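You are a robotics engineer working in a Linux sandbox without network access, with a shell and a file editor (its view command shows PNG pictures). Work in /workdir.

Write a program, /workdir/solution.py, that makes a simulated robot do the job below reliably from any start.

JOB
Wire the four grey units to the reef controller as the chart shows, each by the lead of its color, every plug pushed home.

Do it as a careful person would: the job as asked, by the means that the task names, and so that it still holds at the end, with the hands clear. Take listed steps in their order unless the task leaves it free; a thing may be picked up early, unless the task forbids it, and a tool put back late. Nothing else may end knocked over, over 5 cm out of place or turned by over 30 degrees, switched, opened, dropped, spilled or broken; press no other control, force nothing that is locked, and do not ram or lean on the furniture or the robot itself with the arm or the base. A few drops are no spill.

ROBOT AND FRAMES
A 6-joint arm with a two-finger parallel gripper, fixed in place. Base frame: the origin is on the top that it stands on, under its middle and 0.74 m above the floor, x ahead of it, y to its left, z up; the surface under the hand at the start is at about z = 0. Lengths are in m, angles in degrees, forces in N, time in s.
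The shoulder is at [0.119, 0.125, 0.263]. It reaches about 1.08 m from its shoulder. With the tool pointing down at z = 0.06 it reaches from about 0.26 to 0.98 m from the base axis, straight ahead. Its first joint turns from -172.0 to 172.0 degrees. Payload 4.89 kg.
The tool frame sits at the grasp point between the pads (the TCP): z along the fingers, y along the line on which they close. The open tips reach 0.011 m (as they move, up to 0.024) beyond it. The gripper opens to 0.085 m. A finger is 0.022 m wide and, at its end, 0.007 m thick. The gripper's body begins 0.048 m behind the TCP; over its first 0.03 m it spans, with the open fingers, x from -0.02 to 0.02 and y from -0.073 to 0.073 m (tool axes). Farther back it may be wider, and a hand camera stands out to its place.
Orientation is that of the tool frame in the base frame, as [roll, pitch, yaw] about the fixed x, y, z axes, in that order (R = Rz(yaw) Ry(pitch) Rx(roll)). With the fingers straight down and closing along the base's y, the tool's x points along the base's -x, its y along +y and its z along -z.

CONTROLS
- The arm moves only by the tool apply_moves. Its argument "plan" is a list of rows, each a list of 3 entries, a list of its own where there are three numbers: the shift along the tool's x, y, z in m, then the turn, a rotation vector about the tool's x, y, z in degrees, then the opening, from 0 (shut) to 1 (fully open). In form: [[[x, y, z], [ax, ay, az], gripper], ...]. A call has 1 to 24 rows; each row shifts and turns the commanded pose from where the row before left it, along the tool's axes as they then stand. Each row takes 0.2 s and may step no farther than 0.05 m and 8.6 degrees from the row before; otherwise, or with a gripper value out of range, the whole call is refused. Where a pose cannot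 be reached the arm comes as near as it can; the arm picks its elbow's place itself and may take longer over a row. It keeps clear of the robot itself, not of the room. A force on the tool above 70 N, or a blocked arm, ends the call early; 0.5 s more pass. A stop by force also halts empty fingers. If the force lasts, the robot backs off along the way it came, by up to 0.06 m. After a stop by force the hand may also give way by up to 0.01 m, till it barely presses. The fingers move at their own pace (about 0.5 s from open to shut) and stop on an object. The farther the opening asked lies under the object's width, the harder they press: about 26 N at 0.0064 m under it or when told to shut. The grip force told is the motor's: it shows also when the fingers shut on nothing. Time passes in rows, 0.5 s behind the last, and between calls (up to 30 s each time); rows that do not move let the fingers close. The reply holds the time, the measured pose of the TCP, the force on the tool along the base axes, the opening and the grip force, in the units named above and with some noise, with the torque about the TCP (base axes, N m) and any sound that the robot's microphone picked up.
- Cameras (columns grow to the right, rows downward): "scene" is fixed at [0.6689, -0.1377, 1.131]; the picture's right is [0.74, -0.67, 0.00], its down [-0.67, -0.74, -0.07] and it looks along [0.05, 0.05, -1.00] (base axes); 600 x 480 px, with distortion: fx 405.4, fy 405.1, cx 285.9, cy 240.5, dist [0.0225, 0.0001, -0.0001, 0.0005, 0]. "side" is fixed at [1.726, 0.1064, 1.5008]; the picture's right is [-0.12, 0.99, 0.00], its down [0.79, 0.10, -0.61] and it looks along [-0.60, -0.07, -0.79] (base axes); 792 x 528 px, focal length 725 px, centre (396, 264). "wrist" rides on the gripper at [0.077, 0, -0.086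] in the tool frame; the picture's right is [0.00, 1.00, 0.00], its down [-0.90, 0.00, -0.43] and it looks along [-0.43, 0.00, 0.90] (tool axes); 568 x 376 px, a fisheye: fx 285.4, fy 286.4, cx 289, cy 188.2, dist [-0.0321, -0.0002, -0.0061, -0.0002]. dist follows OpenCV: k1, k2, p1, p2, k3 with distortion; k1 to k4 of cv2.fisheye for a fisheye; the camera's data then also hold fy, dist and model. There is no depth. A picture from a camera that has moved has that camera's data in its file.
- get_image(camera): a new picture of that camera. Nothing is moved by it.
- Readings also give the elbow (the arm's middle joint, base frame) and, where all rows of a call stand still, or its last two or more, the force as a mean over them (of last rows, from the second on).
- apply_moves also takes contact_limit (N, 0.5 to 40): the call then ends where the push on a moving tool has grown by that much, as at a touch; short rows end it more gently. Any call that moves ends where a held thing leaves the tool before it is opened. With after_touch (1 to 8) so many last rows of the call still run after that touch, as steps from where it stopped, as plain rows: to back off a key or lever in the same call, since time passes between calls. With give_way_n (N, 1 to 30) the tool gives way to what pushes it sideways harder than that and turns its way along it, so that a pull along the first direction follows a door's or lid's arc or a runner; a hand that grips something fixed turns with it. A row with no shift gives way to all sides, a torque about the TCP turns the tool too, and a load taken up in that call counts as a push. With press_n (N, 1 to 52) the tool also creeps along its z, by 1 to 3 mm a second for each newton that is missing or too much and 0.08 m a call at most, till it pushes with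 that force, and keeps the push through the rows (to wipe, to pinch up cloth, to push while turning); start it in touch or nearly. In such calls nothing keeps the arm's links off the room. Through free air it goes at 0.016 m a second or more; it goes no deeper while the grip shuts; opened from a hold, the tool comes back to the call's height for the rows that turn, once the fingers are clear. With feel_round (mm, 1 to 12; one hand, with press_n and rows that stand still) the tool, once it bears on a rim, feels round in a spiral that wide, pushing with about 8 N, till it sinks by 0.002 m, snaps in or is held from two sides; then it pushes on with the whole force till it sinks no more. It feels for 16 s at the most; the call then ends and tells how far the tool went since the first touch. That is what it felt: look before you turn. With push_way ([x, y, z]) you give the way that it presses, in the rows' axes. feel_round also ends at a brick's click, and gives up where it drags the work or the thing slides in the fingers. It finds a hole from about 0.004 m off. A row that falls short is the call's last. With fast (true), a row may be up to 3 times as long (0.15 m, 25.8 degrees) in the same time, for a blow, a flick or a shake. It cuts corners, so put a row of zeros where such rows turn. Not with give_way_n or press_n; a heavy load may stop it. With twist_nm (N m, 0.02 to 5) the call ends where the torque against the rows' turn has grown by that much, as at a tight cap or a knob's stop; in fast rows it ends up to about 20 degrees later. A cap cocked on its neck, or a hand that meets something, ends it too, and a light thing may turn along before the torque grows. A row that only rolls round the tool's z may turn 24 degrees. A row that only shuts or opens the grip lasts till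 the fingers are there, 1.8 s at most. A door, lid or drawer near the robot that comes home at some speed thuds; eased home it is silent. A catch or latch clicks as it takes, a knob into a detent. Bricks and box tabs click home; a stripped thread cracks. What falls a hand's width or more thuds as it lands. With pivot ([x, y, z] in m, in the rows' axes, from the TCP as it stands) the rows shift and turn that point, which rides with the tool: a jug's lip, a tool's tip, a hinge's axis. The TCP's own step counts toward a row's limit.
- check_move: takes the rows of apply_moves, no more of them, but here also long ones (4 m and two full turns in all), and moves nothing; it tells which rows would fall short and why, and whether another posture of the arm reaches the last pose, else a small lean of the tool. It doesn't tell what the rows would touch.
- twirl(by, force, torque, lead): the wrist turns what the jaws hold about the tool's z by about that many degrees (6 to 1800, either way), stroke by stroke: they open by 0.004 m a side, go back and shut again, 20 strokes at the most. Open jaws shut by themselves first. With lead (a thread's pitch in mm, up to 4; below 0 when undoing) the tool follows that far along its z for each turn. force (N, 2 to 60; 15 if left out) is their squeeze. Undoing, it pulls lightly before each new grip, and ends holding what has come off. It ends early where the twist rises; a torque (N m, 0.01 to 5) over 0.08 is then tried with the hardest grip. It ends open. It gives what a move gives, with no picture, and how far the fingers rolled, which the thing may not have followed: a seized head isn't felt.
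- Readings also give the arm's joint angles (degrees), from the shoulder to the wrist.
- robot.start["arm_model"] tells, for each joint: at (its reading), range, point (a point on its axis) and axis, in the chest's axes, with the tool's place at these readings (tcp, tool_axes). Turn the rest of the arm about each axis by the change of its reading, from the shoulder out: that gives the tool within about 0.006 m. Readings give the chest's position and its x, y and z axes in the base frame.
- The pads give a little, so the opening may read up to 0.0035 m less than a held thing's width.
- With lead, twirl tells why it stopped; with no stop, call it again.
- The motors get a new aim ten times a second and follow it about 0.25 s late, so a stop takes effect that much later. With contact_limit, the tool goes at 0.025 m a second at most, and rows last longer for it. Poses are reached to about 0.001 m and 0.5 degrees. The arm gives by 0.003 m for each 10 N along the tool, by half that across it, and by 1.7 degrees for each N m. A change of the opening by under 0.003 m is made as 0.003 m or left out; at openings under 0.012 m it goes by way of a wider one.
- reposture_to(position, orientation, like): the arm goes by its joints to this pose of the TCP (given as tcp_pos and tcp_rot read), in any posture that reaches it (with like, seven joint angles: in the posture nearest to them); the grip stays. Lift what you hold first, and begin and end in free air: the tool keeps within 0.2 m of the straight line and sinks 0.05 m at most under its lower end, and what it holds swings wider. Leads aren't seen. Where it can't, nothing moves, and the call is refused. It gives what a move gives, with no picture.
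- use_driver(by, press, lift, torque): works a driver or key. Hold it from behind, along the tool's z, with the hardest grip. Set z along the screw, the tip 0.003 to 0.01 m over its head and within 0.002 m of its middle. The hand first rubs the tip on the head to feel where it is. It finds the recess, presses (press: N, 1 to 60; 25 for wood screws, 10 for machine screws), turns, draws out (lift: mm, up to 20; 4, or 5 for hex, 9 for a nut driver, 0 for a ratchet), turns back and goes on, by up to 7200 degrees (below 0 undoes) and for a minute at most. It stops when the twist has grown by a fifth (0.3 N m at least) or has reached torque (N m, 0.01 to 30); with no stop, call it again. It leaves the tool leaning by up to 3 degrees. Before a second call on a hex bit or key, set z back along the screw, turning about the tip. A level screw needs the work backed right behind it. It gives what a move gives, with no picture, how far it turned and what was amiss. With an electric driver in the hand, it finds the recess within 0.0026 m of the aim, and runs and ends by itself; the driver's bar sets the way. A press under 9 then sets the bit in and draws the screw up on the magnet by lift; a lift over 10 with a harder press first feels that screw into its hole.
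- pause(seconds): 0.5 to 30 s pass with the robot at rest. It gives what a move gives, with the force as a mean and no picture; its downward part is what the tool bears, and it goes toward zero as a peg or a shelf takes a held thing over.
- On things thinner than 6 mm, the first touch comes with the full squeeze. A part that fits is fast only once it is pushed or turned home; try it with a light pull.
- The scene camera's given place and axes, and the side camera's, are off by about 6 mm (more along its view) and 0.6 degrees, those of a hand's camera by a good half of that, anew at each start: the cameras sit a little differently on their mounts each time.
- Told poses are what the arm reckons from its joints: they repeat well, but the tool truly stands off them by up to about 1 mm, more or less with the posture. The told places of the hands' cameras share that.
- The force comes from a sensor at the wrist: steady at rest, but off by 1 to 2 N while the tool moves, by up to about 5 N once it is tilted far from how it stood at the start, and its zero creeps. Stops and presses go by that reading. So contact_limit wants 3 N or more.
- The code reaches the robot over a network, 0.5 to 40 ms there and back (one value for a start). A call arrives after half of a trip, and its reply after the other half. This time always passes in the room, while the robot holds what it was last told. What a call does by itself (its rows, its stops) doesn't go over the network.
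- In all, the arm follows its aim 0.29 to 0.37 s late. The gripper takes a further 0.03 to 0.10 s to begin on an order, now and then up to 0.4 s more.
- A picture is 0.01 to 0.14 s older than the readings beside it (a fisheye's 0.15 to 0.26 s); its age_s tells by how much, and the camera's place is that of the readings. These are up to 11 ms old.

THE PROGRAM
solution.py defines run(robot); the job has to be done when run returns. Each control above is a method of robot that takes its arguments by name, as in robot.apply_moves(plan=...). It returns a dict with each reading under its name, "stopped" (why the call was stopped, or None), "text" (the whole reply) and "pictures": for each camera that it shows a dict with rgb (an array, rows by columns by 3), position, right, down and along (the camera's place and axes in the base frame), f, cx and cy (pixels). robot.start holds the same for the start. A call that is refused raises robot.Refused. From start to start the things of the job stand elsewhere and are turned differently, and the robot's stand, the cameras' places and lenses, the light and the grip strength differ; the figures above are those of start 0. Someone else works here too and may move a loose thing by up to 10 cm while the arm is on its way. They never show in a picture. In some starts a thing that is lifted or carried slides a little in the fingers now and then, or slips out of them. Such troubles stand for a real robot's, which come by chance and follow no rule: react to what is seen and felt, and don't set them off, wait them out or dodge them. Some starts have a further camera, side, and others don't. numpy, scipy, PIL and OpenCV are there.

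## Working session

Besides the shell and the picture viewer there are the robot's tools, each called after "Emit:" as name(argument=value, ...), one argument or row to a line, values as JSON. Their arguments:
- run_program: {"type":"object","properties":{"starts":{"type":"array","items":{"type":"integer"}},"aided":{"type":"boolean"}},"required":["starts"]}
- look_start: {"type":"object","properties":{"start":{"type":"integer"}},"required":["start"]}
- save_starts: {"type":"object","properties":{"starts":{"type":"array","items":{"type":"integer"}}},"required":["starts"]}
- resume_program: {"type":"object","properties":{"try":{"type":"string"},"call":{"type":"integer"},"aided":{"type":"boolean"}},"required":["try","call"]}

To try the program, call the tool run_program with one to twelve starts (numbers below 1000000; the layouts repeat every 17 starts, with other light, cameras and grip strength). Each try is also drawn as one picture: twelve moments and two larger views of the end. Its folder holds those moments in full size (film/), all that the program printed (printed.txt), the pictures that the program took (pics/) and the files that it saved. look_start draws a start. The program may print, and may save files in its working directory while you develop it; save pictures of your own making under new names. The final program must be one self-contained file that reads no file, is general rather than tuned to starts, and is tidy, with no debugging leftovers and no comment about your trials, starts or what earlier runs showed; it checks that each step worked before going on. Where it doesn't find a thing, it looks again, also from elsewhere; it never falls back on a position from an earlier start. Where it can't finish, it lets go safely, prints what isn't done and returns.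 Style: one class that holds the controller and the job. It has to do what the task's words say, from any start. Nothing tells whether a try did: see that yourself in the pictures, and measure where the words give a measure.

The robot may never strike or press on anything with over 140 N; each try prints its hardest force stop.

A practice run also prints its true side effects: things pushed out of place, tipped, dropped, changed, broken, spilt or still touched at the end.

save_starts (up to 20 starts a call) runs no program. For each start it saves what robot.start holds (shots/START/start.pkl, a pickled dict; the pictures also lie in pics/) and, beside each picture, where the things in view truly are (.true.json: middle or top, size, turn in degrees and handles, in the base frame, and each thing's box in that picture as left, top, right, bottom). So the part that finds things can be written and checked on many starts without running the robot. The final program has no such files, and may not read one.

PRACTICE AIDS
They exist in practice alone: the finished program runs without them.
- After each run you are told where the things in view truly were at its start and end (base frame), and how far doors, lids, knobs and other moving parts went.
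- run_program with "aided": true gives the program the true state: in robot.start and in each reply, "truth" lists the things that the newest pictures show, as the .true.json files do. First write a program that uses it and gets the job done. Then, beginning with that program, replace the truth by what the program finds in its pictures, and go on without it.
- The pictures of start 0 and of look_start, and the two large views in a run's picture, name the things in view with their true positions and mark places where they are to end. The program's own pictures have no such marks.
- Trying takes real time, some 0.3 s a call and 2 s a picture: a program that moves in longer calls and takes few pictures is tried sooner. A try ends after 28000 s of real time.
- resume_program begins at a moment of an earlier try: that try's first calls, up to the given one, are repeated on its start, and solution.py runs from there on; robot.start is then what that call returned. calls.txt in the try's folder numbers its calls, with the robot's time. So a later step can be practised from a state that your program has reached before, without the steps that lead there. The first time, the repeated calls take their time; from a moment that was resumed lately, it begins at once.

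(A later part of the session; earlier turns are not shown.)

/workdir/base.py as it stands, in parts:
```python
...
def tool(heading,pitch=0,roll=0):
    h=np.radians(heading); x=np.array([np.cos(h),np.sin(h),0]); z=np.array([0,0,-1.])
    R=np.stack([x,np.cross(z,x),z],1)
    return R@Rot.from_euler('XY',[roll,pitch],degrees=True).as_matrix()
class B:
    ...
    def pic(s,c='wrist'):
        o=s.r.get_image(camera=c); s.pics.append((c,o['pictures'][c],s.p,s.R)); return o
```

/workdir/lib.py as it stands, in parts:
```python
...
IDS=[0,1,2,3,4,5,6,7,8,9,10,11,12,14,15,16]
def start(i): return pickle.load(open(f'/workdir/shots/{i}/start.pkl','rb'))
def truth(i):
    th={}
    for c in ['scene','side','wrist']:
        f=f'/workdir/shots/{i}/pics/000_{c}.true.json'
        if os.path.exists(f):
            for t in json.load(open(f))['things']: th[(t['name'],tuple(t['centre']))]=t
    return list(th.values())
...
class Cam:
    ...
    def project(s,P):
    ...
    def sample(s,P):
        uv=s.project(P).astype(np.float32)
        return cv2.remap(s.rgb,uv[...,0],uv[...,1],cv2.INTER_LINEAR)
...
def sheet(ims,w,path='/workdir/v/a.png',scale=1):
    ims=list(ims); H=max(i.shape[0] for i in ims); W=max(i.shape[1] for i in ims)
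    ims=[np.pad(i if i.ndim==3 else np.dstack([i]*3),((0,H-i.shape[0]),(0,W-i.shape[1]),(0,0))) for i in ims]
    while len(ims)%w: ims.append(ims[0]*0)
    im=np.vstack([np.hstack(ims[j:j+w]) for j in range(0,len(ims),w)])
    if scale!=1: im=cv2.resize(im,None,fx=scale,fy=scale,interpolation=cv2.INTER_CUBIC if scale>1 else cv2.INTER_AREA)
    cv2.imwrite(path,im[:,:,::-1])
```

View /workdir/v/a.png

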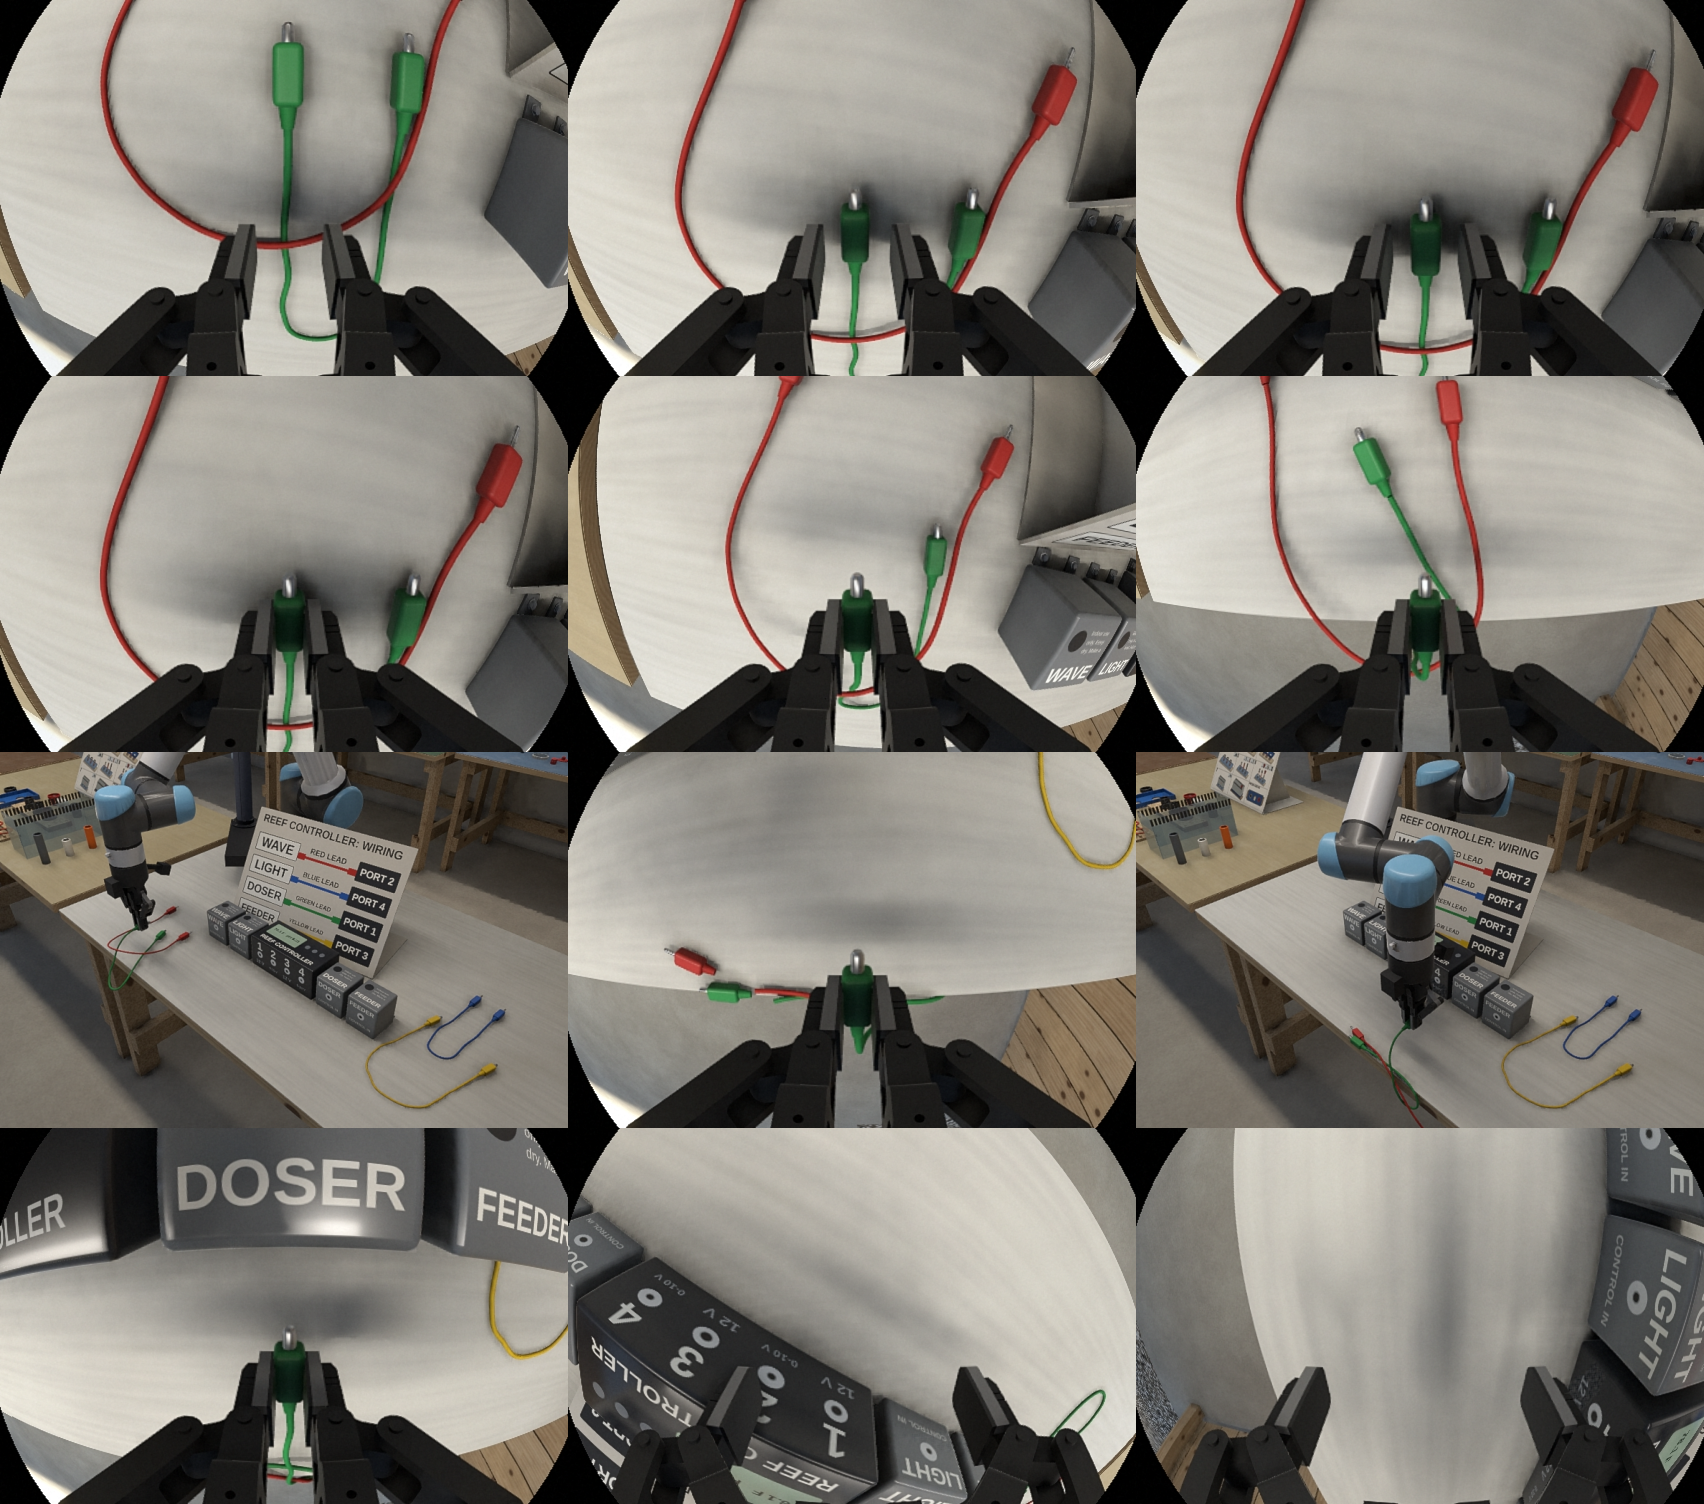

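```bash
cd /workdir; cat >> lib.py <<'EOF'
import copy
from scipy.optimize import least_squares
np.set_printoptions(precision=4,suppress=True,linewidth=200)
Z=np.array([0,0,1.])
def cc(c,cal):
    d=copy.copy(c); d.pos=c.pos+c.R@cal[:3]; d.R=c.R@Rot.from_rotvec(cal[3:6]).as_matrix(); return d
def ring(cam,X,e,R=0.008,search=0.012):
    px=0.00025; n=int((search+R*1.35)/px); g=np.arange(-n,n+1)*px
    S,H=np.meshgrid(g,-g); G=X+S[...,None]*e+H[...,None]*Z
    im=cam.sample(G).astype(np.float32).mean(2)
    m=int(R*1.35/px); r=np.hypot(S,H)[n-m:n+m+1,n-m:n+m+1]
    t=cv2.GaussianBlur(((r<R)&(r>0.003)).astype(np.float32),(0,0),3)
    sc=cv2.matchTemplate(im,t,cv2.TM_CCOEFF_NORMED); j,i=np.unravel_index(sc[1:-1,1:-1].argmax(),(sc.shape[0]-2,)*2); j+=1;i+=1
    di=0.5*(sc[j,i-1]-sc[j,i+1])/(sc[j,i-1]-2*sc[j,i]+sc[j,i+1]-1e-9); dj=0.5*(sc[j-1,i]-sc[j+1,i])/(sc[j-1,i]-2*sc[j,i]+sc[j+1,i]-1e-9)
    Y=X+(i+di+m-n)*px*e-(j+dj+m-n)*px*Z
    return cam.project(Y),sc[j,i]
EOF
cat > t3.py <<'EOF'
from lib import *
P=pickle.load(open('runs/002_start1/pics1.pkl','rb'))[2:9]; Q=pickle.load(open('runs/003_start1/pics1.pkl','rb'))
cams=[Cam(p[1]) for p in P+Q[:8]]
C,e,cal=pickle.load(open('row1.pkl','rb'))
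s0=np.array([-.218,-.138,-.063,-.021,.021,.063,.138,.218])
def pts(x): return x[6:9]+s0[:,None]*np.array([np.cos(x[9]),np.sin(x[9]),0])
x=np.r_[cal,C[:2],0.045,np.arctan2(e[1],e[0])]
for it in range(3):
    obs=[]; X=pts(x)
    for i in range(len(cams)):
        for k in range(8):
            c=cc(cams[i],x); uv,s=ring(c,X[k],e,search=0.02)
            if s>0.88 and abs(uv[0]-289)<240: obs.append((i,k,uv,s))
    def res(x):
        Y=pts(x); return np.concatenate([cc(cams[i],x[:6]).project(Y[k])-uv for i,k,uv,s in obs]+[x[:3]/0.003*.3,x[3:6]/0.006*.3])
    r=least_squares(res,x); x=r.x
    print(len(obs),np.std(r.fun),x[:9]*1000,np.degrees(x[9]))
f=r.fun[:-6].reshape(-1,2)
for i in range(len(cams)):
    m=[j for j,o in enumerate(obs) if o[0]==i]
    if m: print(i,len(m),f[m].mean(0))
print(np.sqrt(np.diag(np.linalg.inv(r.jac.T@r.jac)))*300)
pickle.dump(x,open('row1b.pkl','wb'))
C=np.r_[x[6:8],0]; e=np.array([np.cos(x[9]),np.sin(x[9]),0]); n=np.cross(e,Z)
ims=[]
for i in [5,7,10]:
    S,H=np.meshgrid(np.arange(-.26,.1,.0003),np.arange(.09,-.012,-.0003)); im=cc(cams[i],x).sample(C+S[...,None]*e+H[...,None]*Z)
    for z in [0,0.06,0.07,0.08]: im[int(round((0.09-z)/.0003)),::6]=(0,255,0)
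    ims.append(im)
h=np.radians(145); a=np.array([np.cos(h),np.sin(h),0]); b=np.cross(a,Z); row=[]
for z in [0.0065,0.0125]:
    S,H=np.meshgrid(np.arange(-.03,.03,.0001),np.arange(-.012,.012,.0001)); im=cc(Cam(Q[8][1]),x).sample([0.26,-0.301,z]+S[...,None]*a+H[...,None]*b); im[::10,::50]=(255,0,0); row.append(im)
ims.append(np.hstack(row))
sheet(ims,1)
EOF
python3 t3.py
```

```text
53 0.16998255874645826 [ -0.1288  -1.8506   4.1147   3.2549   3.2461   1.7735 572.5861 -63.4957  41.9805] 44.95654390780335
53 0.1688156362533486 [ -0.1077  -1.8487   4.1191   3.2788   3.1459   1.7621 572.5835 -63.4952  41.9665] 44.95136768756396
53 0.1692570542880622 [ -0.1107  -1.8453   4.1173   3.2994   3.1592   1.7621 572.5842 -63.4964  41.9697] 44.95134626539918
0 5 [-0.1401  0.0554]
1 6 [-0.1186  0.0009]
2 6 [0.2605 0.105 ]
3 5 [ 0.2843 -0.1336]
4 4 [-0.0299 -0.079 ]
5 5 [-0.0485  0.026 ]
6 2 [-0.3948 -0.1107]
8 1 [ 0.0172 -0.2922]
9 2 [0.088  0.0071]
10 5 [-0.0702  0.0527]
11 1 [0.0571 0.015 ]
12 2 [-0.1806  0.0774]
13 3 [ 0.1497 -0.0837]
14 6 [-0.0697  0.0346]
[0.1175 0.136  0.1329 0.8151 0.5563 0.3282 0.0663 0.0592 0.1379 0.4492]
```

View /workdir/v/a.png

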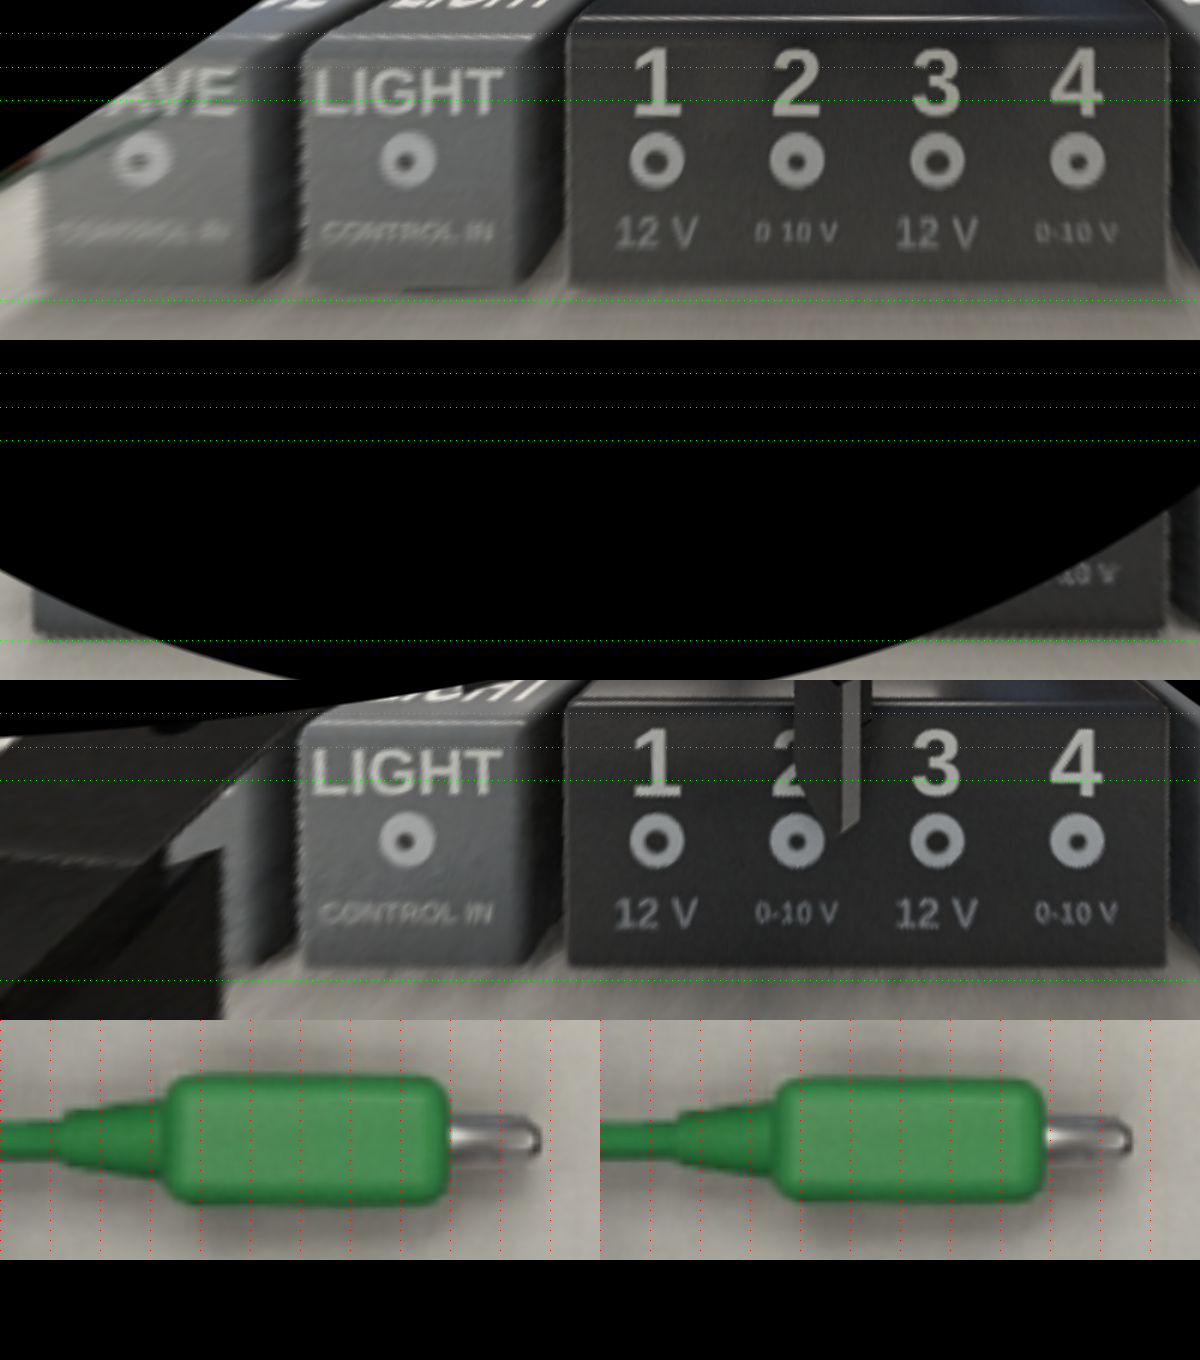

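```bash
cd /workdir; cat base.py > solution.py; cat >> solution.py <<'EOF'
import io,contextlib
def run(robot):
    b=B(robot); b.g=0
    a=np.radians(44.95); C=np.array([0.5726,-0.0635,0]); e=np.array([np.cos(a),np.sin(a),0]); Z=np.array([0,0,1.]); n=np.cross(e,Z); F=np.stack([e,n,Z],1)
    R=tool(134.95)
    def go(v,**kw):
        with contextlib.redirect_stdout(io.StringIO()): return b.go(C+F@v,R,**kw)
    def show(t):
        o=b.last; print(t,np.round((b.p-C)@F*1000,1),np.round(np.array(o.get('mean force',o['contact_force']))@F,1),np.round(np.degrees(Rot.from_matrix(R.T@b.R).as_rotvec()),1),o['gripper_width'],o['finger_force'],(o['stopped'] or '')[:18],[l for l in o['text'].split('\n') if 'sound' in l or 'heard' in l])
    for k,(dy,dz) in enumerate([(8,0),(0,0),(1,0),(-1,0),(2,0),(-2,0),(0,1),(0,-1),(0,2),(0,-2),(3,0),(0,3)]):
        v=np.array([0.138+dy/1000,0.031,0.042+0.0192+dz/1000])
        go(v); b.cp,b.cR=b.p.copy(),b.R.copy(); go(v); show(f'--- {dy} {dz}')
        v[1]=0.012; go(v,step=0.001,contact_limit=5); show('touch')
        if k==1:
            for d in np.arange(0.022,0.0075,-0.001):
                v[1]=d; go(v); show(f'push {d:.3f}')
            b.pic('side')
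            for d in np.arange(0.010,0.026,0.002):
                v[1]=d; go(v); show(f'pull {d:.3f}')
        elif k>1:
            v[1]=0.021; go(v,step=0.001); show('push')
        v[1]=0.034; go(v,step=0.003); show('back')
    go(np.array([0.138,0.06,0.062])); b.pic()
EOF
```

```text
(no output)
```

Emit:
resume_program(
  try="003_start1",
  call=38,
  aided=true,
)

```text
start 1: the program ran to its end; ended at 185 s after 84 calls; force stops 0; side effects: rc green a is still touched; picture: runs/004_start1/film.png
truly, at the start (base frame, m): red control lead middle [0.261, -0.325, 0.004]; red plug middle [0.134, -0.256, 0.007], turned 31.0 degrees; red plug middle [0.253, -0.183, 0.007], turned 31.0 degrees; blue control lead middle [0.739, 0.282, 0.003]; blue plug middle [0.648, 0.349, 0.007], turned 39.0 degrees; blue plug middle [0.69, 0.384, 0.007], turned 39.0 degrees; green control lead middle [0.363, -0.341, 0.003]; green plug middle [0.26, -0.301, 0.007], turned 55.0 degrees; green plug middle [0.291, -0.257, 0.007], turned 55.0 degrees; yellow control lead middle [0.827, 0.168, 0.003]; yellow plug middle [0.706, 0.244, 0.007], turned 28.0 degrees; yellow plug middle [0.829, 0.311, 0.007], turned 28.0 degrees; wiring chart middle [0.346, 0.081, 0.133], turned 42.0 degrees
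truly, at the end (base frame, m): red control lead middle [0.861, -0.106, -0.131]; red plug middle [0.742, -0.08, 0.007], turned 165.0 degrees; blue control lead middle [0.739, 0.282, 0.003]; blue plug middle [0.648, 0.349, 0.007], turned 39.0 degrees; blue plug middle [0.69, 0.384, 0.007], turned 39.0 degrees; green control lead middle [0.777, -0.084, 0.01]; green plug middle [0.712, -0.008, 0.043], turned 45.0 degrees; green plug middle [0.711, -0.174, 0.007], turned 154.0 degrees; yellow control lead middle [0.827, 0.168, 0.003]; yellow plug middle [0.706, 0.244, 0.007], turned 28.0 degrees; yellow plug middle [0.829, 0.311, 0.007], turned 28.0 degrees; wiring chart middle [0.37, 0.031, 0.133], turned 54.0 degrees
]
touch [138.3  22.6  60.8] [-3.5 -0.6 -0.9] [ 0.6 -0.3 -0.1] 0.0129 31.9 stopped in row 12: []
push [138.3  22.8  60.7] [-9.2  3.3 -1.8] [-0.1  0.  -0.1] 0.0129 32.1  []
back [141.4  34.9  61.4] [-0.1 -0.2 -0.5] [-0.6  0.2  0.3] 0.0129 31.7  []
--- -2 0 [135.8  31.1  61.1] [ 0.3  0.6 -0.2] [-0.  -0.3 -0.2] 0.0129 31.4  []
touch [137.4  22.7  61. ] [ 3.2 -0.4 -1.5] [-0.5 -0.1  0. ] 0.0129 32.1 stopped in row 12: []
push [137.1  22.6  61.2] [ 9.9  5.1 -5.2] [ 0.1 -0.4  0.3] 0.0129 31.8  []
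back [134.1  34.4  61.9] [ 0.2 -0.1 -0.4] [ 0.6  0.1 -0.2] 0.0129 31.7  []
--- 0 1 [138.1  30.6  61.8] [ 0.1  0.2 -0.4] [ 0.1  0.1 -0.2] 0.0129 32.5  []
touch [138.   23.7  61. ] [-0.  -0.1 -3.3] [ 0.1 -0.  -0.1] 0.0129 31.8 stopped in row 9:  []
push [138.   23.   61.5] [ 0.5  4.3 -5.8] [ 0.1 -0.4 -0.1] 0.0129 31.6  []
back [138.1  34.5  63.1] [ 0.1 -0.3 -0.2] [ 0.1  0.1 -0.2] 0.0129 31.7  []
--- 0 -1 [137.4  31.5  59.6] [ 0.4  0.1 -0.2] [-0.4 -0.   0.3] 0.0129 32.4  []
touch [137.8  21.7  61.2] [-0.1 -0.8  0.5] [-0.4  0.1  0.3] 0.0129 32.4 stopped in row 12: []
push [137.6  22.2  61.1] [-0.2  2.1  4.5] [ 0.2 -0.4  0.4] 0.0129 31.8  []
back [138.   35.   59.6] [-0.  -0.2 -0.5] [ 0.2 -0.4  0.4] 0.0129 31.7  []
--- 0 2 [138.3  30.6  63.3] [ 0.   0.1 -0.3] [ 0.1  0.1 -0.2] 0.0129 32.0  []
touch [137.8  22.7  62.2] [ 0.4 -0.4 -1.4] [ 0.1 -0.1 -0.1] 0.0129 32.1 stopped in row 11: []
push [137.8  22.2  62.5] [ 0.6  4.8 -5.9] [ 0.1 -0.1 -0. ] 0.0129 32.4  []
back [138.4  33.9  63.7] [ 0.2 -0.3 -0.3] [ 0.   0.3 -0. ] 0.0129 32.1  []
--- 0 -2 [137.5  30.9  59.6] [ 0.2  0.3 -0.1] [ 0.1 -0.2 -0. ] 0.0129 32.0  []
touch [138.   23.   61.1] [ 0.1 -0.1  2.2] [ 0.1 -0.  -0.1] 0.0129 32.0 stopped in row 12: []
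push [137.9  23.1  60.9] [-1.2  4.3  6.3] [ 0.1 -0.3 -0.1] 0.0129 31.9  []
back [137.9  34.2  57.9] [-0.1 -0.1 -0.5] [-0.4 -0.1 -0.1] 0.0129 32.4  []
--- 3 0 [141.2  30.4  60.7] [-0.1  0.5 -0.6] [ 0.1 -0.1 -0. ] 0.0129 32.6  []
touch [142.   24.1  61.2] [ 0.7  1.1 -0.5] [ 0.1 -0.1 -0.1] 0.0129 31.5 stopped in row 11: []
push [139.5  22.8  61.7] [-3.   7.5 -0.8] [ 0.3 -0.2  0.4] 0.0129 31.4  []
back [140.5  33.5  61. ] [-0.1 -0.1 -0.4] [0.1 0.2 0.4] 0.0129 31.4  []
--- 0 3 [137.4  30.9  64.2] [ 0.1  0.3 -0.5] [ 0.1  0.2 -0.1] 0.0129 32.0  []
touch [138.   23.7  63.6] [-0.3  1.4 -0.9] [ 0.1  0.2 -0.1] 0.0129 31.7 stopped in row 11: []
push [137.9  23.5  64.1] [ 0.2  5.6 -3.3] [ 0.1 -0.8  0.1] 0.0129 31.9  []
back [138.4  33.9  64.3] [-0.   0.  -0.3] [ 0.1 -0.3 -0. ] 0.0129 31.9  []
```

```bash
cd /workdir; head -40 runs/004_start1/printed.txt
```

```text
--- 8 0 [145.9  31.1  61.5] [ 0.   0.2 -0.4] [-0.1  0.2 -0. ] 0.0129 31.7  []
touch [146.5  24.1  61.5] [-0.1  1.2 -0.3] [-0.1  0.2 -0. ] 0.0129 31.6 stopped in row 10: []
back [146.   34.2  60.5] [ 0.  -0.1  0. ] [-0.1 -0.2  0.4] 0.0129 32.4  []
--- 0 0 [137.7  31.3  60.3] [ 0.   0.1 -0.1] [ 0.4  0.3 -0.1] 0.0129 31.9  []
touch [138.   21.4  60.6] [-0.3  1.3 -1. ] [ 0.4  0.3 -0.1] 0.0129 31.9 stopped in row 13: []
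push 0.022 [137.8  22.4  60.7] [-0.1 -0.5 -2.5] [-0.1  0.1 -0. ] 0.0129 31.9  []
push 0.021 [137.8  22.3  60.9] [-0.   2.8 -3.5] [-0.1 -0.3 -0.1] 0.0129 32.2  []
push 0.020 [137.8  21.9  61. ] [ 0.1  4.6 -4.2] [-0.1 -0.4 -0.1] 0.0129 32.1  []
push 0.019 [137.8  21.7  60.9] [-0.2  5.  -2.4] [-0.1 -0.4 -0.1] 0.0129 31.9  []
push 0.018 [137.7  20.7  60.7] [-0.4  6.9 -2.7] [-0.1 -0.5 -0.1] 0.0129 31.6  []
push 0.017 [137.7  20.5  60.8] [-0.6  7.4 -3. ] [-0.1 -0.6 -0.1] 0.0129 31.7  []
push 0.016 [137.8  19.9  60.8] [-0.6  9.3 -3.2] [-0.1 -0.7 -0.1] 0.0129 31.9  []
push 0.015 [137.8  19.3  60.9] [-0.5 11.5 -3.8] [-0.1 -0.9  0. ] 0.0129 32.2  []
push 0.014 [137.9  19.   61.1] [-0.4 12.6 -4.2] [-0.1 -1.   0. ] 0.0129 31.8  []
push 0.013 [137.8  18.3  61.1] [-0.4 14.6 -4.6] [-0.1 -1.1  0. ] 0.0129 31.8  []
push 0.012 [138.   18.1  61.2] [-0.3 15.5 -4.9] [-0.1 -1.1  0. ] 0.0129 31.8  []
push 0.011 [137.8  15.5  61.1] [-0.4 11.4 -3.9] [-0.1 -0.8  0. ] 0.0129 31.7  ['heard: snap']
push 0.010 [137.8  14.8  61.1] [-0.1 11.5 -3.9] [-0.1 -0.8  0. ] 0.0129 31.6  []
push 0.009 [137.9  14.4  61.1] [ 0.1 13.2 -4.2] [-0.1 -1.   0. ] 0.0129 32.1  []
push 0.008 [137.8  14.4  61.2] [ 0.2 16.  -4.8] [-0.1 -1.2  0. ] 0.0129 31.6  []
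pull 0.010 [137.9  14.4  61.2] [ 0.2 10.8 -4. ] [-0.1 -1.  -0.1] 0.0129 31.6  []
pull 0.012 [137.9  14.6  61. ] [ 0.2  5.9 -2.9] [-0.1 -0.6 -0.1] 0.0129 31.8  []
pull 0.014 [137.9  14.7  61. ] [ 0.  3. -2.] [-0.1 -0.4 -0.1] 0.0129 31.3  []
pull 0.016 [137.9  14.9  60.8] [-0.6 -2.6 -0.5] [-0.1  0.1 -0. ] 0.0129 31.5  []
pull 0.018 [138.   15.2  60.7] [-3.3 -8.2 -1. ] [ 0.1  0.4 -0.2] 0.0129 31.5  []
pull 0.020 [137.9  16.3  60.6] [ -3.  -10.9  -0.2] [ 0.1  0.6 -0.3] 0.0129 32.1  []
pull 0.022 [138.1  18.1  60.3] [ -2.7 -10.7   0. ] [ 0.1  0.7 -0.3] 0.0129 31.7  []
pull 0.024 [138.   24.3  60.8] [-2.3 -0.7 -1.6] [-0.  -0.1 -0.1] 0.0129 32.2  ['heard: pop']
back [137.8  34.5  61.2] [-0.1 -0.1 -0.3] [-0.1  0.  -0. ] 0.0129 31.4  []
--- 1 0 [139.1  30.5  61.1] [-0.1  0.  -0.4] [-0.1  0.  -0. ] 0.0129 32.1  []
touch [138.   23.4  60.6] [-3.4 -0.1 -0.3] [ 0.   0.1 -0.1] 0.0129 31.8 stopped in row 11: []
push [138.3  22.9  60.8] [-5.9  4.2 -2.2] [ 0.2 -0.3 -0.2] 0.0129 31.7  []
back [139.8  34.   61.8] [ 0.1 -0.3 -0.3] [-0.1  0.  -0. ] 0.0129 31.9  []
--- -1 0 [137.1  31.2  60.5] [-0.   0.6 -0.4] [-0.1  0.  -0. ] 0.0129 31.6  []
touch [137.5  24.1  60.6] [ 3.3  0.1 -1. ] [-0.2 -0.   0. ] 0.0129 31.7 stopped in row 9:  []
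push [137.4  22.7  61.1] [ 3.7  4.7 -4.5] [ 0.1 -0.4  0.3] 0.0129 31.8  []
back [136.6  34.   61.8] [ 0.  -0.2 -0.6] [0.2 0.  0. ] 0.0129 31.7  []
--- 2 0 [139.7  31.1  61. ] [ 0.   0.1 -0.4] [0.2 0.  0. ] 0.0129 31.2  []
touch [138.3  22.6  60.8] [-3.5 -0.6 -0.9] [ 0.6 -0.3 -0.1] 0.0129 31.9 stopped in row 12: []
push [138.3  22.8  60.7] [-9.2  3.3 -1.8] [-0.1  0.  -0.1] 0.0129 32.1  []
```

```bash
cd /workdir; cat > t4.py <<'EOF'
from lib import *
def frame(i):
    t=[t for t in truth(i) if 'chart' in t['name']][0]; a=np.radians(t['yaw']); u=np.array([np.cos(a),np.sin(a),0]); return np.r_[t['centre'][:2],0],u,np.cross(u,Z)
# photo-consistency over all side pictures for the board plane
best=[]
cams={i:Cam(start(i)['pictures']['side']) for i in IDS if i!=6}; cams2={i:Cam(start(i)['pictures']['scene']) for i in IDS if i!=6}
fr={i:frame(i) for i in cams}
def rect(c,i,f0,th,px=0.002,m=0):
    C,u,f=fr[i]; up=-np.cos(th)*f+np.sin(th)*Z
    S,H=np.meshgrid(np.arange(-.21-m,.21+m,px),np.arange(.3+m,0-m,-px)); return c.sample(C+f0*f+S[...,None]*u+H[...,None]*up)
for f0 in np.arange(0.08,0.11,0.004):
    for th in range(56,72,2):
        A=np.array([rect(c[i],i,f0,np.radians(th)).mean(2) for c in (cams,cams2) for i in cams]); A=A-np.array([cv2.GaussianBlur(a,(0,0),5) for a in A]); A/=A.std((1,2),keepdims=True)
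        best.append((A.mean(0).std(),f0,th))
best.sort(reverse=True); print(best[:5]); _,f0,th=best[0]
A=np.array([rect(c[i],i,f0,np.radians(th),0.0005,0.02) for c in (cams,cams2) for i in cams]); im=np.median(A,0).astype(np.uint8); im[::20,::20]=(255,0,255); im[40::100,60::100]=(0,255,0)
for k in range(0,7): cv2.putText(im,str(300-k*50),(0,44+k*100),0,0.4,(255,0,0))
for k in range(0,9): cv2.putText(im,str(-200+k*50),(50+k*100,12),0,0.4,(255,0,0))
ims=[]
for i in [5,12,10,4]:
    c=cams[i]; C,u,f=fr[i]; uv=c.project(C+0.1*Z); v=cv2.resize(c.rgb,None,fx=1,fy=1)
    for z in [0,0.265]:
        cv2.polylines(v,[c.project([C+a*u*0.21+b*f*0.0965+z*Z for a,b in [(-1,-1),(-1,1),(1,1),(1,-1)]]).round().astype(np.int32)],True,(255,0,255))
    ims.append(cv2.getRectSubPix(v,(340,340),tuple(map(float,uv))))
sheet([im,np.vstack([np.hstack(ims[:2]),np.hstack(ims[2:])])],2)
EOF
python3 t4.py
```

```text
[(np.float64(0.2692681344405296), np.float64(0.09600000000000002), 58), (np.float64(0.26834364492115736), np.float64(0.10000000000000002), 58), (np.float64(0.2679734978351316), np.float64(0.10400000000000002), 56), (np.float64(0.2672490684790255), np.float64(0.09600000000000002), 60), (np.float64(0.26647677015329185), np.float64(0.08800000000000001), 60)]
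```

View /workdir/v/a.png

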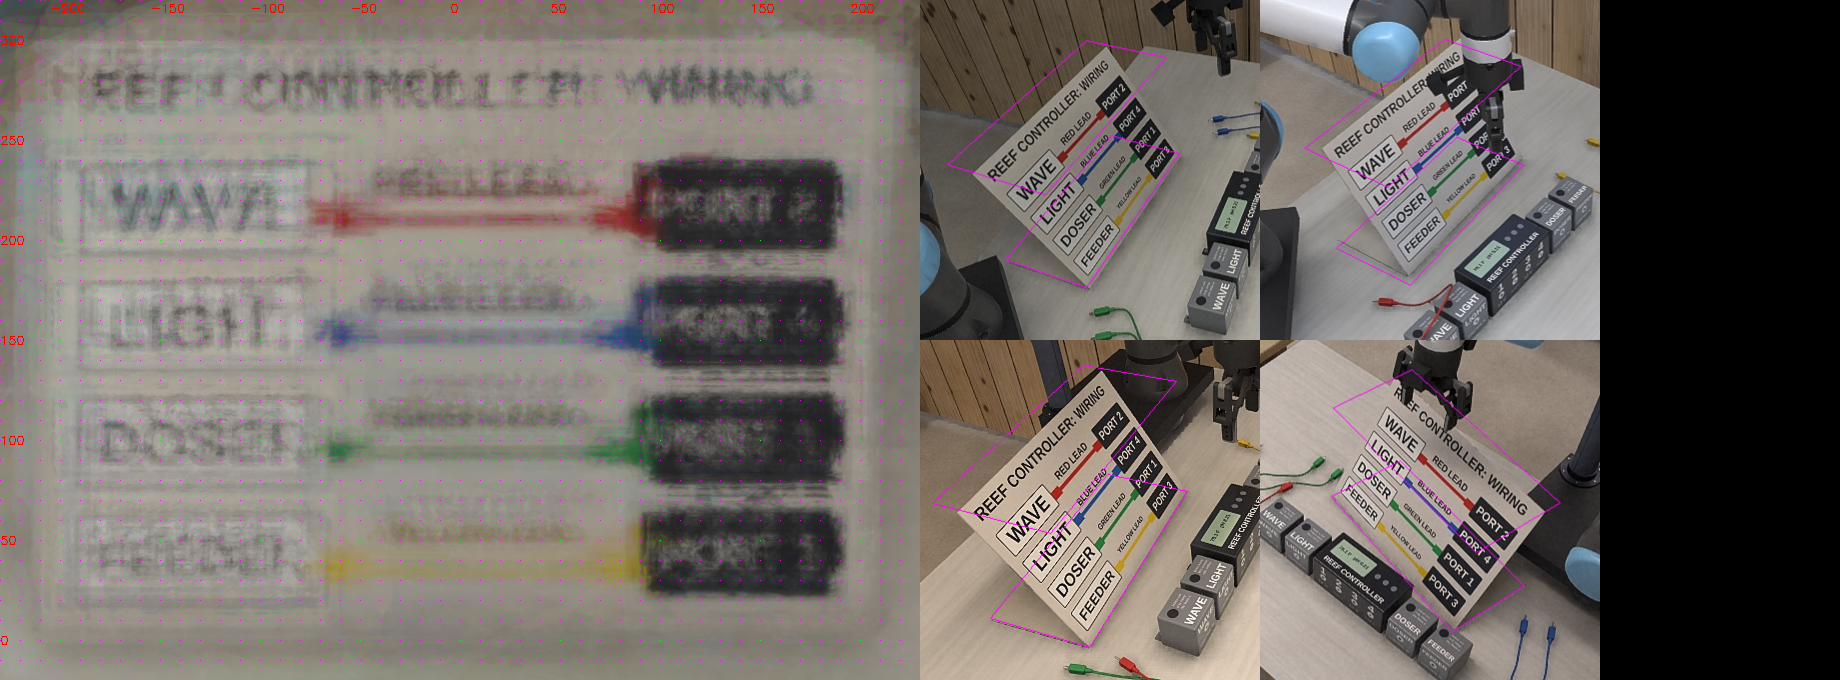

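```bash
cd /workdir; cat > t5.py <<'EOF'
from lib import *
P=pickle.load(open('runs/002_start1/pics1.pkl','rb')); x=pickle.load(open('row1b.pkl','rb'))
cams=[cc(Cam(p[1]),x) for p in P]
C=np.r_[x[6:8],0]; e=np.array([np.cos(x[9]),np.sin(x[9]),0]); n=np.cross(e,Z)
def top(i,z,s0,s1,n0=-.11,n1=.02):
    S,H=np.meshgrid(np.arange(s0,s1,.0005),np.arange(n0,n1,.0005)); return cams[i].sample(C+S[...,None]*e+H[...,None]*n+z*Z)
def hp(a): a=a.mean(2); a=a-cv2.GaussianBlur(a,(0,0),5); return a/a.std()
for s0,s1,a,b in [(-.08,.06,3,10),(-.165,-.11,5,11),(.11,.165,2,9)]:
    print(max((np.mean(hp(top(a,z,s0,s1,-.06,-.012))*hp(top(b,z,s0,s1,-.06,-.012))),z) for z in np.arange(.07,.095,.0005)))
ims=[]
for i,z in [(10,0.085),(11,0.078),(9,0.078)]:
    im=top(i,z,-.3,.3); im[::20,::20]=(255,0,0); im[220,:]=(0,255,0); im[::4,::100]=(0,255,0); ims.append(im)
sheet(ims,1)
EOF
python3 t5.py
```

```text
(np.float64(0.8115061635225561), np.float64(0.08200000000000002))
(np.float64(0.8509493592244579), np.float64(0.07600000000000001))
(np.float64(0.8872765012813888), np.float64(0.07600000000000001))
```

View /workdir/v/a.png

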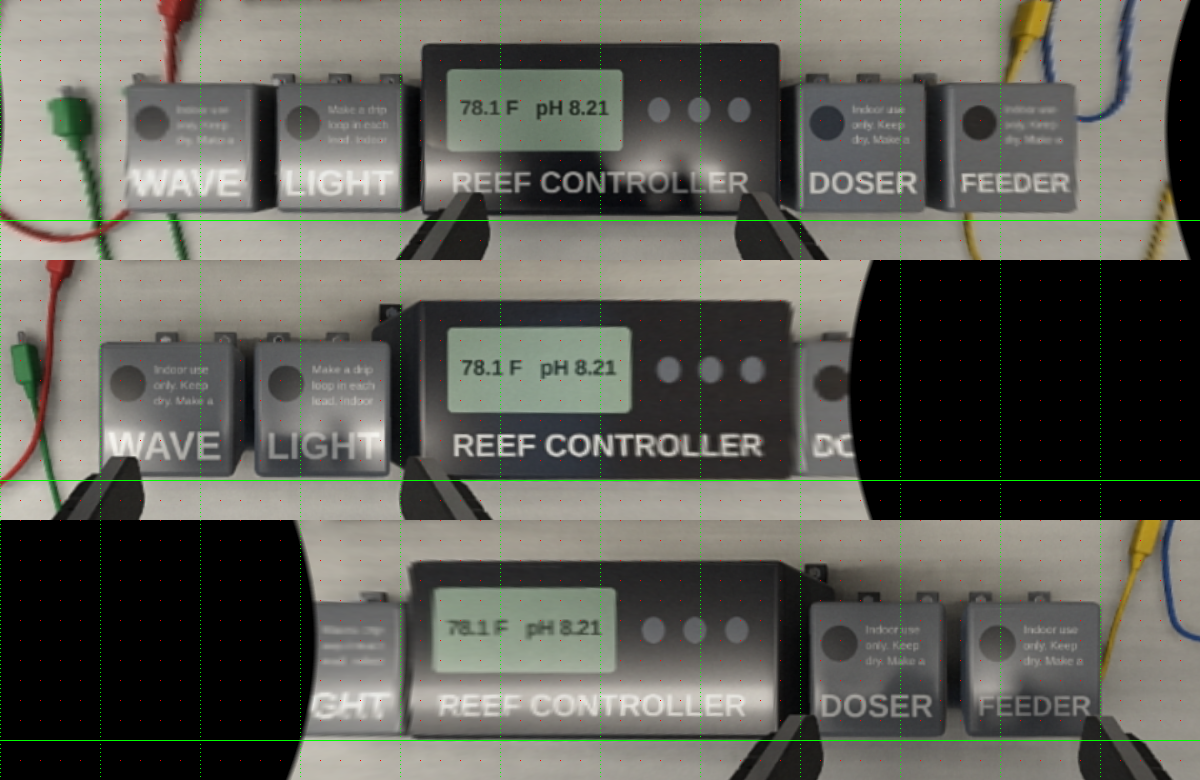

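```bash
cd /workdir; cat > t6.py <<'EOF'
from lib import *
import time
from scipy import signal
def valid(c,P):
    uv=c.project(P); h,w=c.rgb.shape[:2]; q=(P-c.pos)@c.R
    return (uv[...,0]>=0)&(uv[...,0]<=w-1)&(uv[...,1]>=0)&(uv[...,1]<=h-1)&(q[...,2]>np.linalg.norm(q,axis=-1)*0.53)
def row_look(s,n):
    box=lambda s0,s1,n0,n1:(s>s0)&(s<s1)&(n>n0)&(n<n1)
    v=np.full(s.shape,0.7,np.float32); m=box(-.265,.265,-.1,.012)
    v[box(-.252,.252,-.07,0)]=0.15
    v[box(-.091,.091,-.09,0)]=0.15; v[box(-.076,.076,-.024,-.012)]=0.45; lcd=box(-.078,.0115,-.077,-.034); v[lcd]=0.7
    for u in (-.218,-.138,.138,.218):
        v[box(u-.034,u+.034,-.07,0)]=0.42; v[box(u-.028,u+.028,-.024,-.01)]=0.6; v[np.hypot(s-u+.02,n+.049)<.009]=0.2
    return v,m,lcd
def find_row(cams):
    px=0.005; X,Y=np.meshgrid(np.arange(-.3,1.3,px),np.arange(-1.1,1.1,px)); G=np.dstack([X,Y,X*0+0.08])
    g=np.arange(-57,58)*px; A,B=np.meshgrid(g,g); out=[]
    for c in cams:
        im=c.sample(G).astype(np.float32); ok=valid(c,G); gray=im.mean(2); gray[~ok]=np.median(gray[ok])
        green=np.clip((im[...,1]-(im[...,0]+im[...,2])/2)/(gray+20),0,0.15)*ok; 
        best=(-1,)
        for yaw in np.radians(np.arange(0,360,3)):
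            s=A*np.cos(yaw)+B*np.sin(yaw); n=A*np.sin(yaw)-B*np.cos(yaw)
            v,m,lcd=row_look(s,n); m=m.astype(np.float32); N=m.sum(); t=(v-(v*m).sum()/N)*m; t/=np.linalg.norm(t)
            f=lambda a,k: cv2.filter2D(a,-1,k)
            var=f(gray*gray,m)-f(gray,m)**2/N
            sc=f(gray,t)/np.sqrt(np.maximum(var,0)+N*25)
            j,i=np.unravel_index(sc.argmax(),sc.shape)
            if sc[j,i]>best[0]: best=(sc[j,i],X[j,i],Y[j,i],np.degrees(yaw))
        out.append(best)
    return np.array(out)
if __name__=='__main__':
  R={}
  for i in IDS:
    t=time.time(); s=start(i); o=find_row([Cam(s['pictures'][k]) for k in ['scene','wrist','side']]); print(i,o.ravel().round(3),round(time.time()-t,1)); R[i]=o[o[:,0].argmax()][1:]
  pickle.dump(R,open('rows.pkl','wb'))
EOF
python3 t6.py
```

```text
0 [ 0.623  0.635  0.005 45.     0.507  0.64   0.005 45.     0.676  0.63   0.01  45.   ] 5.0
1 [ 0.825  0.57  -0.05  45.     0.468  0.87  -0.05  45.     0.543  0.58  -0.065 45.   ] 4.8
2 [  0.787   0.565  -0.075  45.      0.483   0.525  -0.025  45.      0.481  -0.085  -0.13  177.   ] 4.6
3 [ 0.749  0.53  -0.04  45.     0.444  0.69  -0.19  51.     0.607  0.535 -0.035 45.   ] 4.7
4 [ 0.753  0.465 -0.335 90.     0.479  0.405 -0.34  90.     0.628  0.445 -0.34  90.   ] 4.8
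5 [ 0.779  0.635  0.015 45.     0.425  0.865 -0.125 57.     0.708  0.645 -0.005 45.   ] 4.9
6 [  0.731   0.55    0.085 135.      0.736   0.555   0.08  135.      0.418   0.61    0.14  135.   ] 5.0
7 [ 0.494  0.45  -0.335 90.     0.564  0.445 -0.34  90.     0.683  0.455 -0.345 90.   ] 4.9
8 [  0.736   0.54    0.45  180.      0.501   0.515   0.36  180.      0.653   0.55    0.455 180.   ] 5.2
9 [ 0.784  0.6   -0.04  45.     0.471  0.58   0.01  45.     0.615  0.605 -0.03  45.   ] 5.0
10 [ 0.62   0.45  -0.345 90.     0.442  0.69  -0.225 96.     0.692  0.45  -0.345 90.   ] 5.2
11 [  0.761   0.56   -0.06   45.      0.44    1.065  -0.475 117.      0.683   0.575  -0.06   45.   ] 5.3
12 [  0.486   0.585  -0.015  42.      0.405   1.155  -0.055 108.      0.616   0.57   -0.045  45.   ] 5.4
14 [  0.766   0.565  -0.07   45.      0.446   1.12   -0.415 120.      0.682   0.57   -0.07   45.   ] 5.3
15 [  0.617   0.57    0.07   45.      0.45    1.045  -0.05  348.      0.62    0.56    0.085  45.   ] 5.2
16 [ 0.716  0.56  -0.07  45.     0.458  0.55   0.02  48.     0.643  0.57  -0.05  45.   ] 5.2
```

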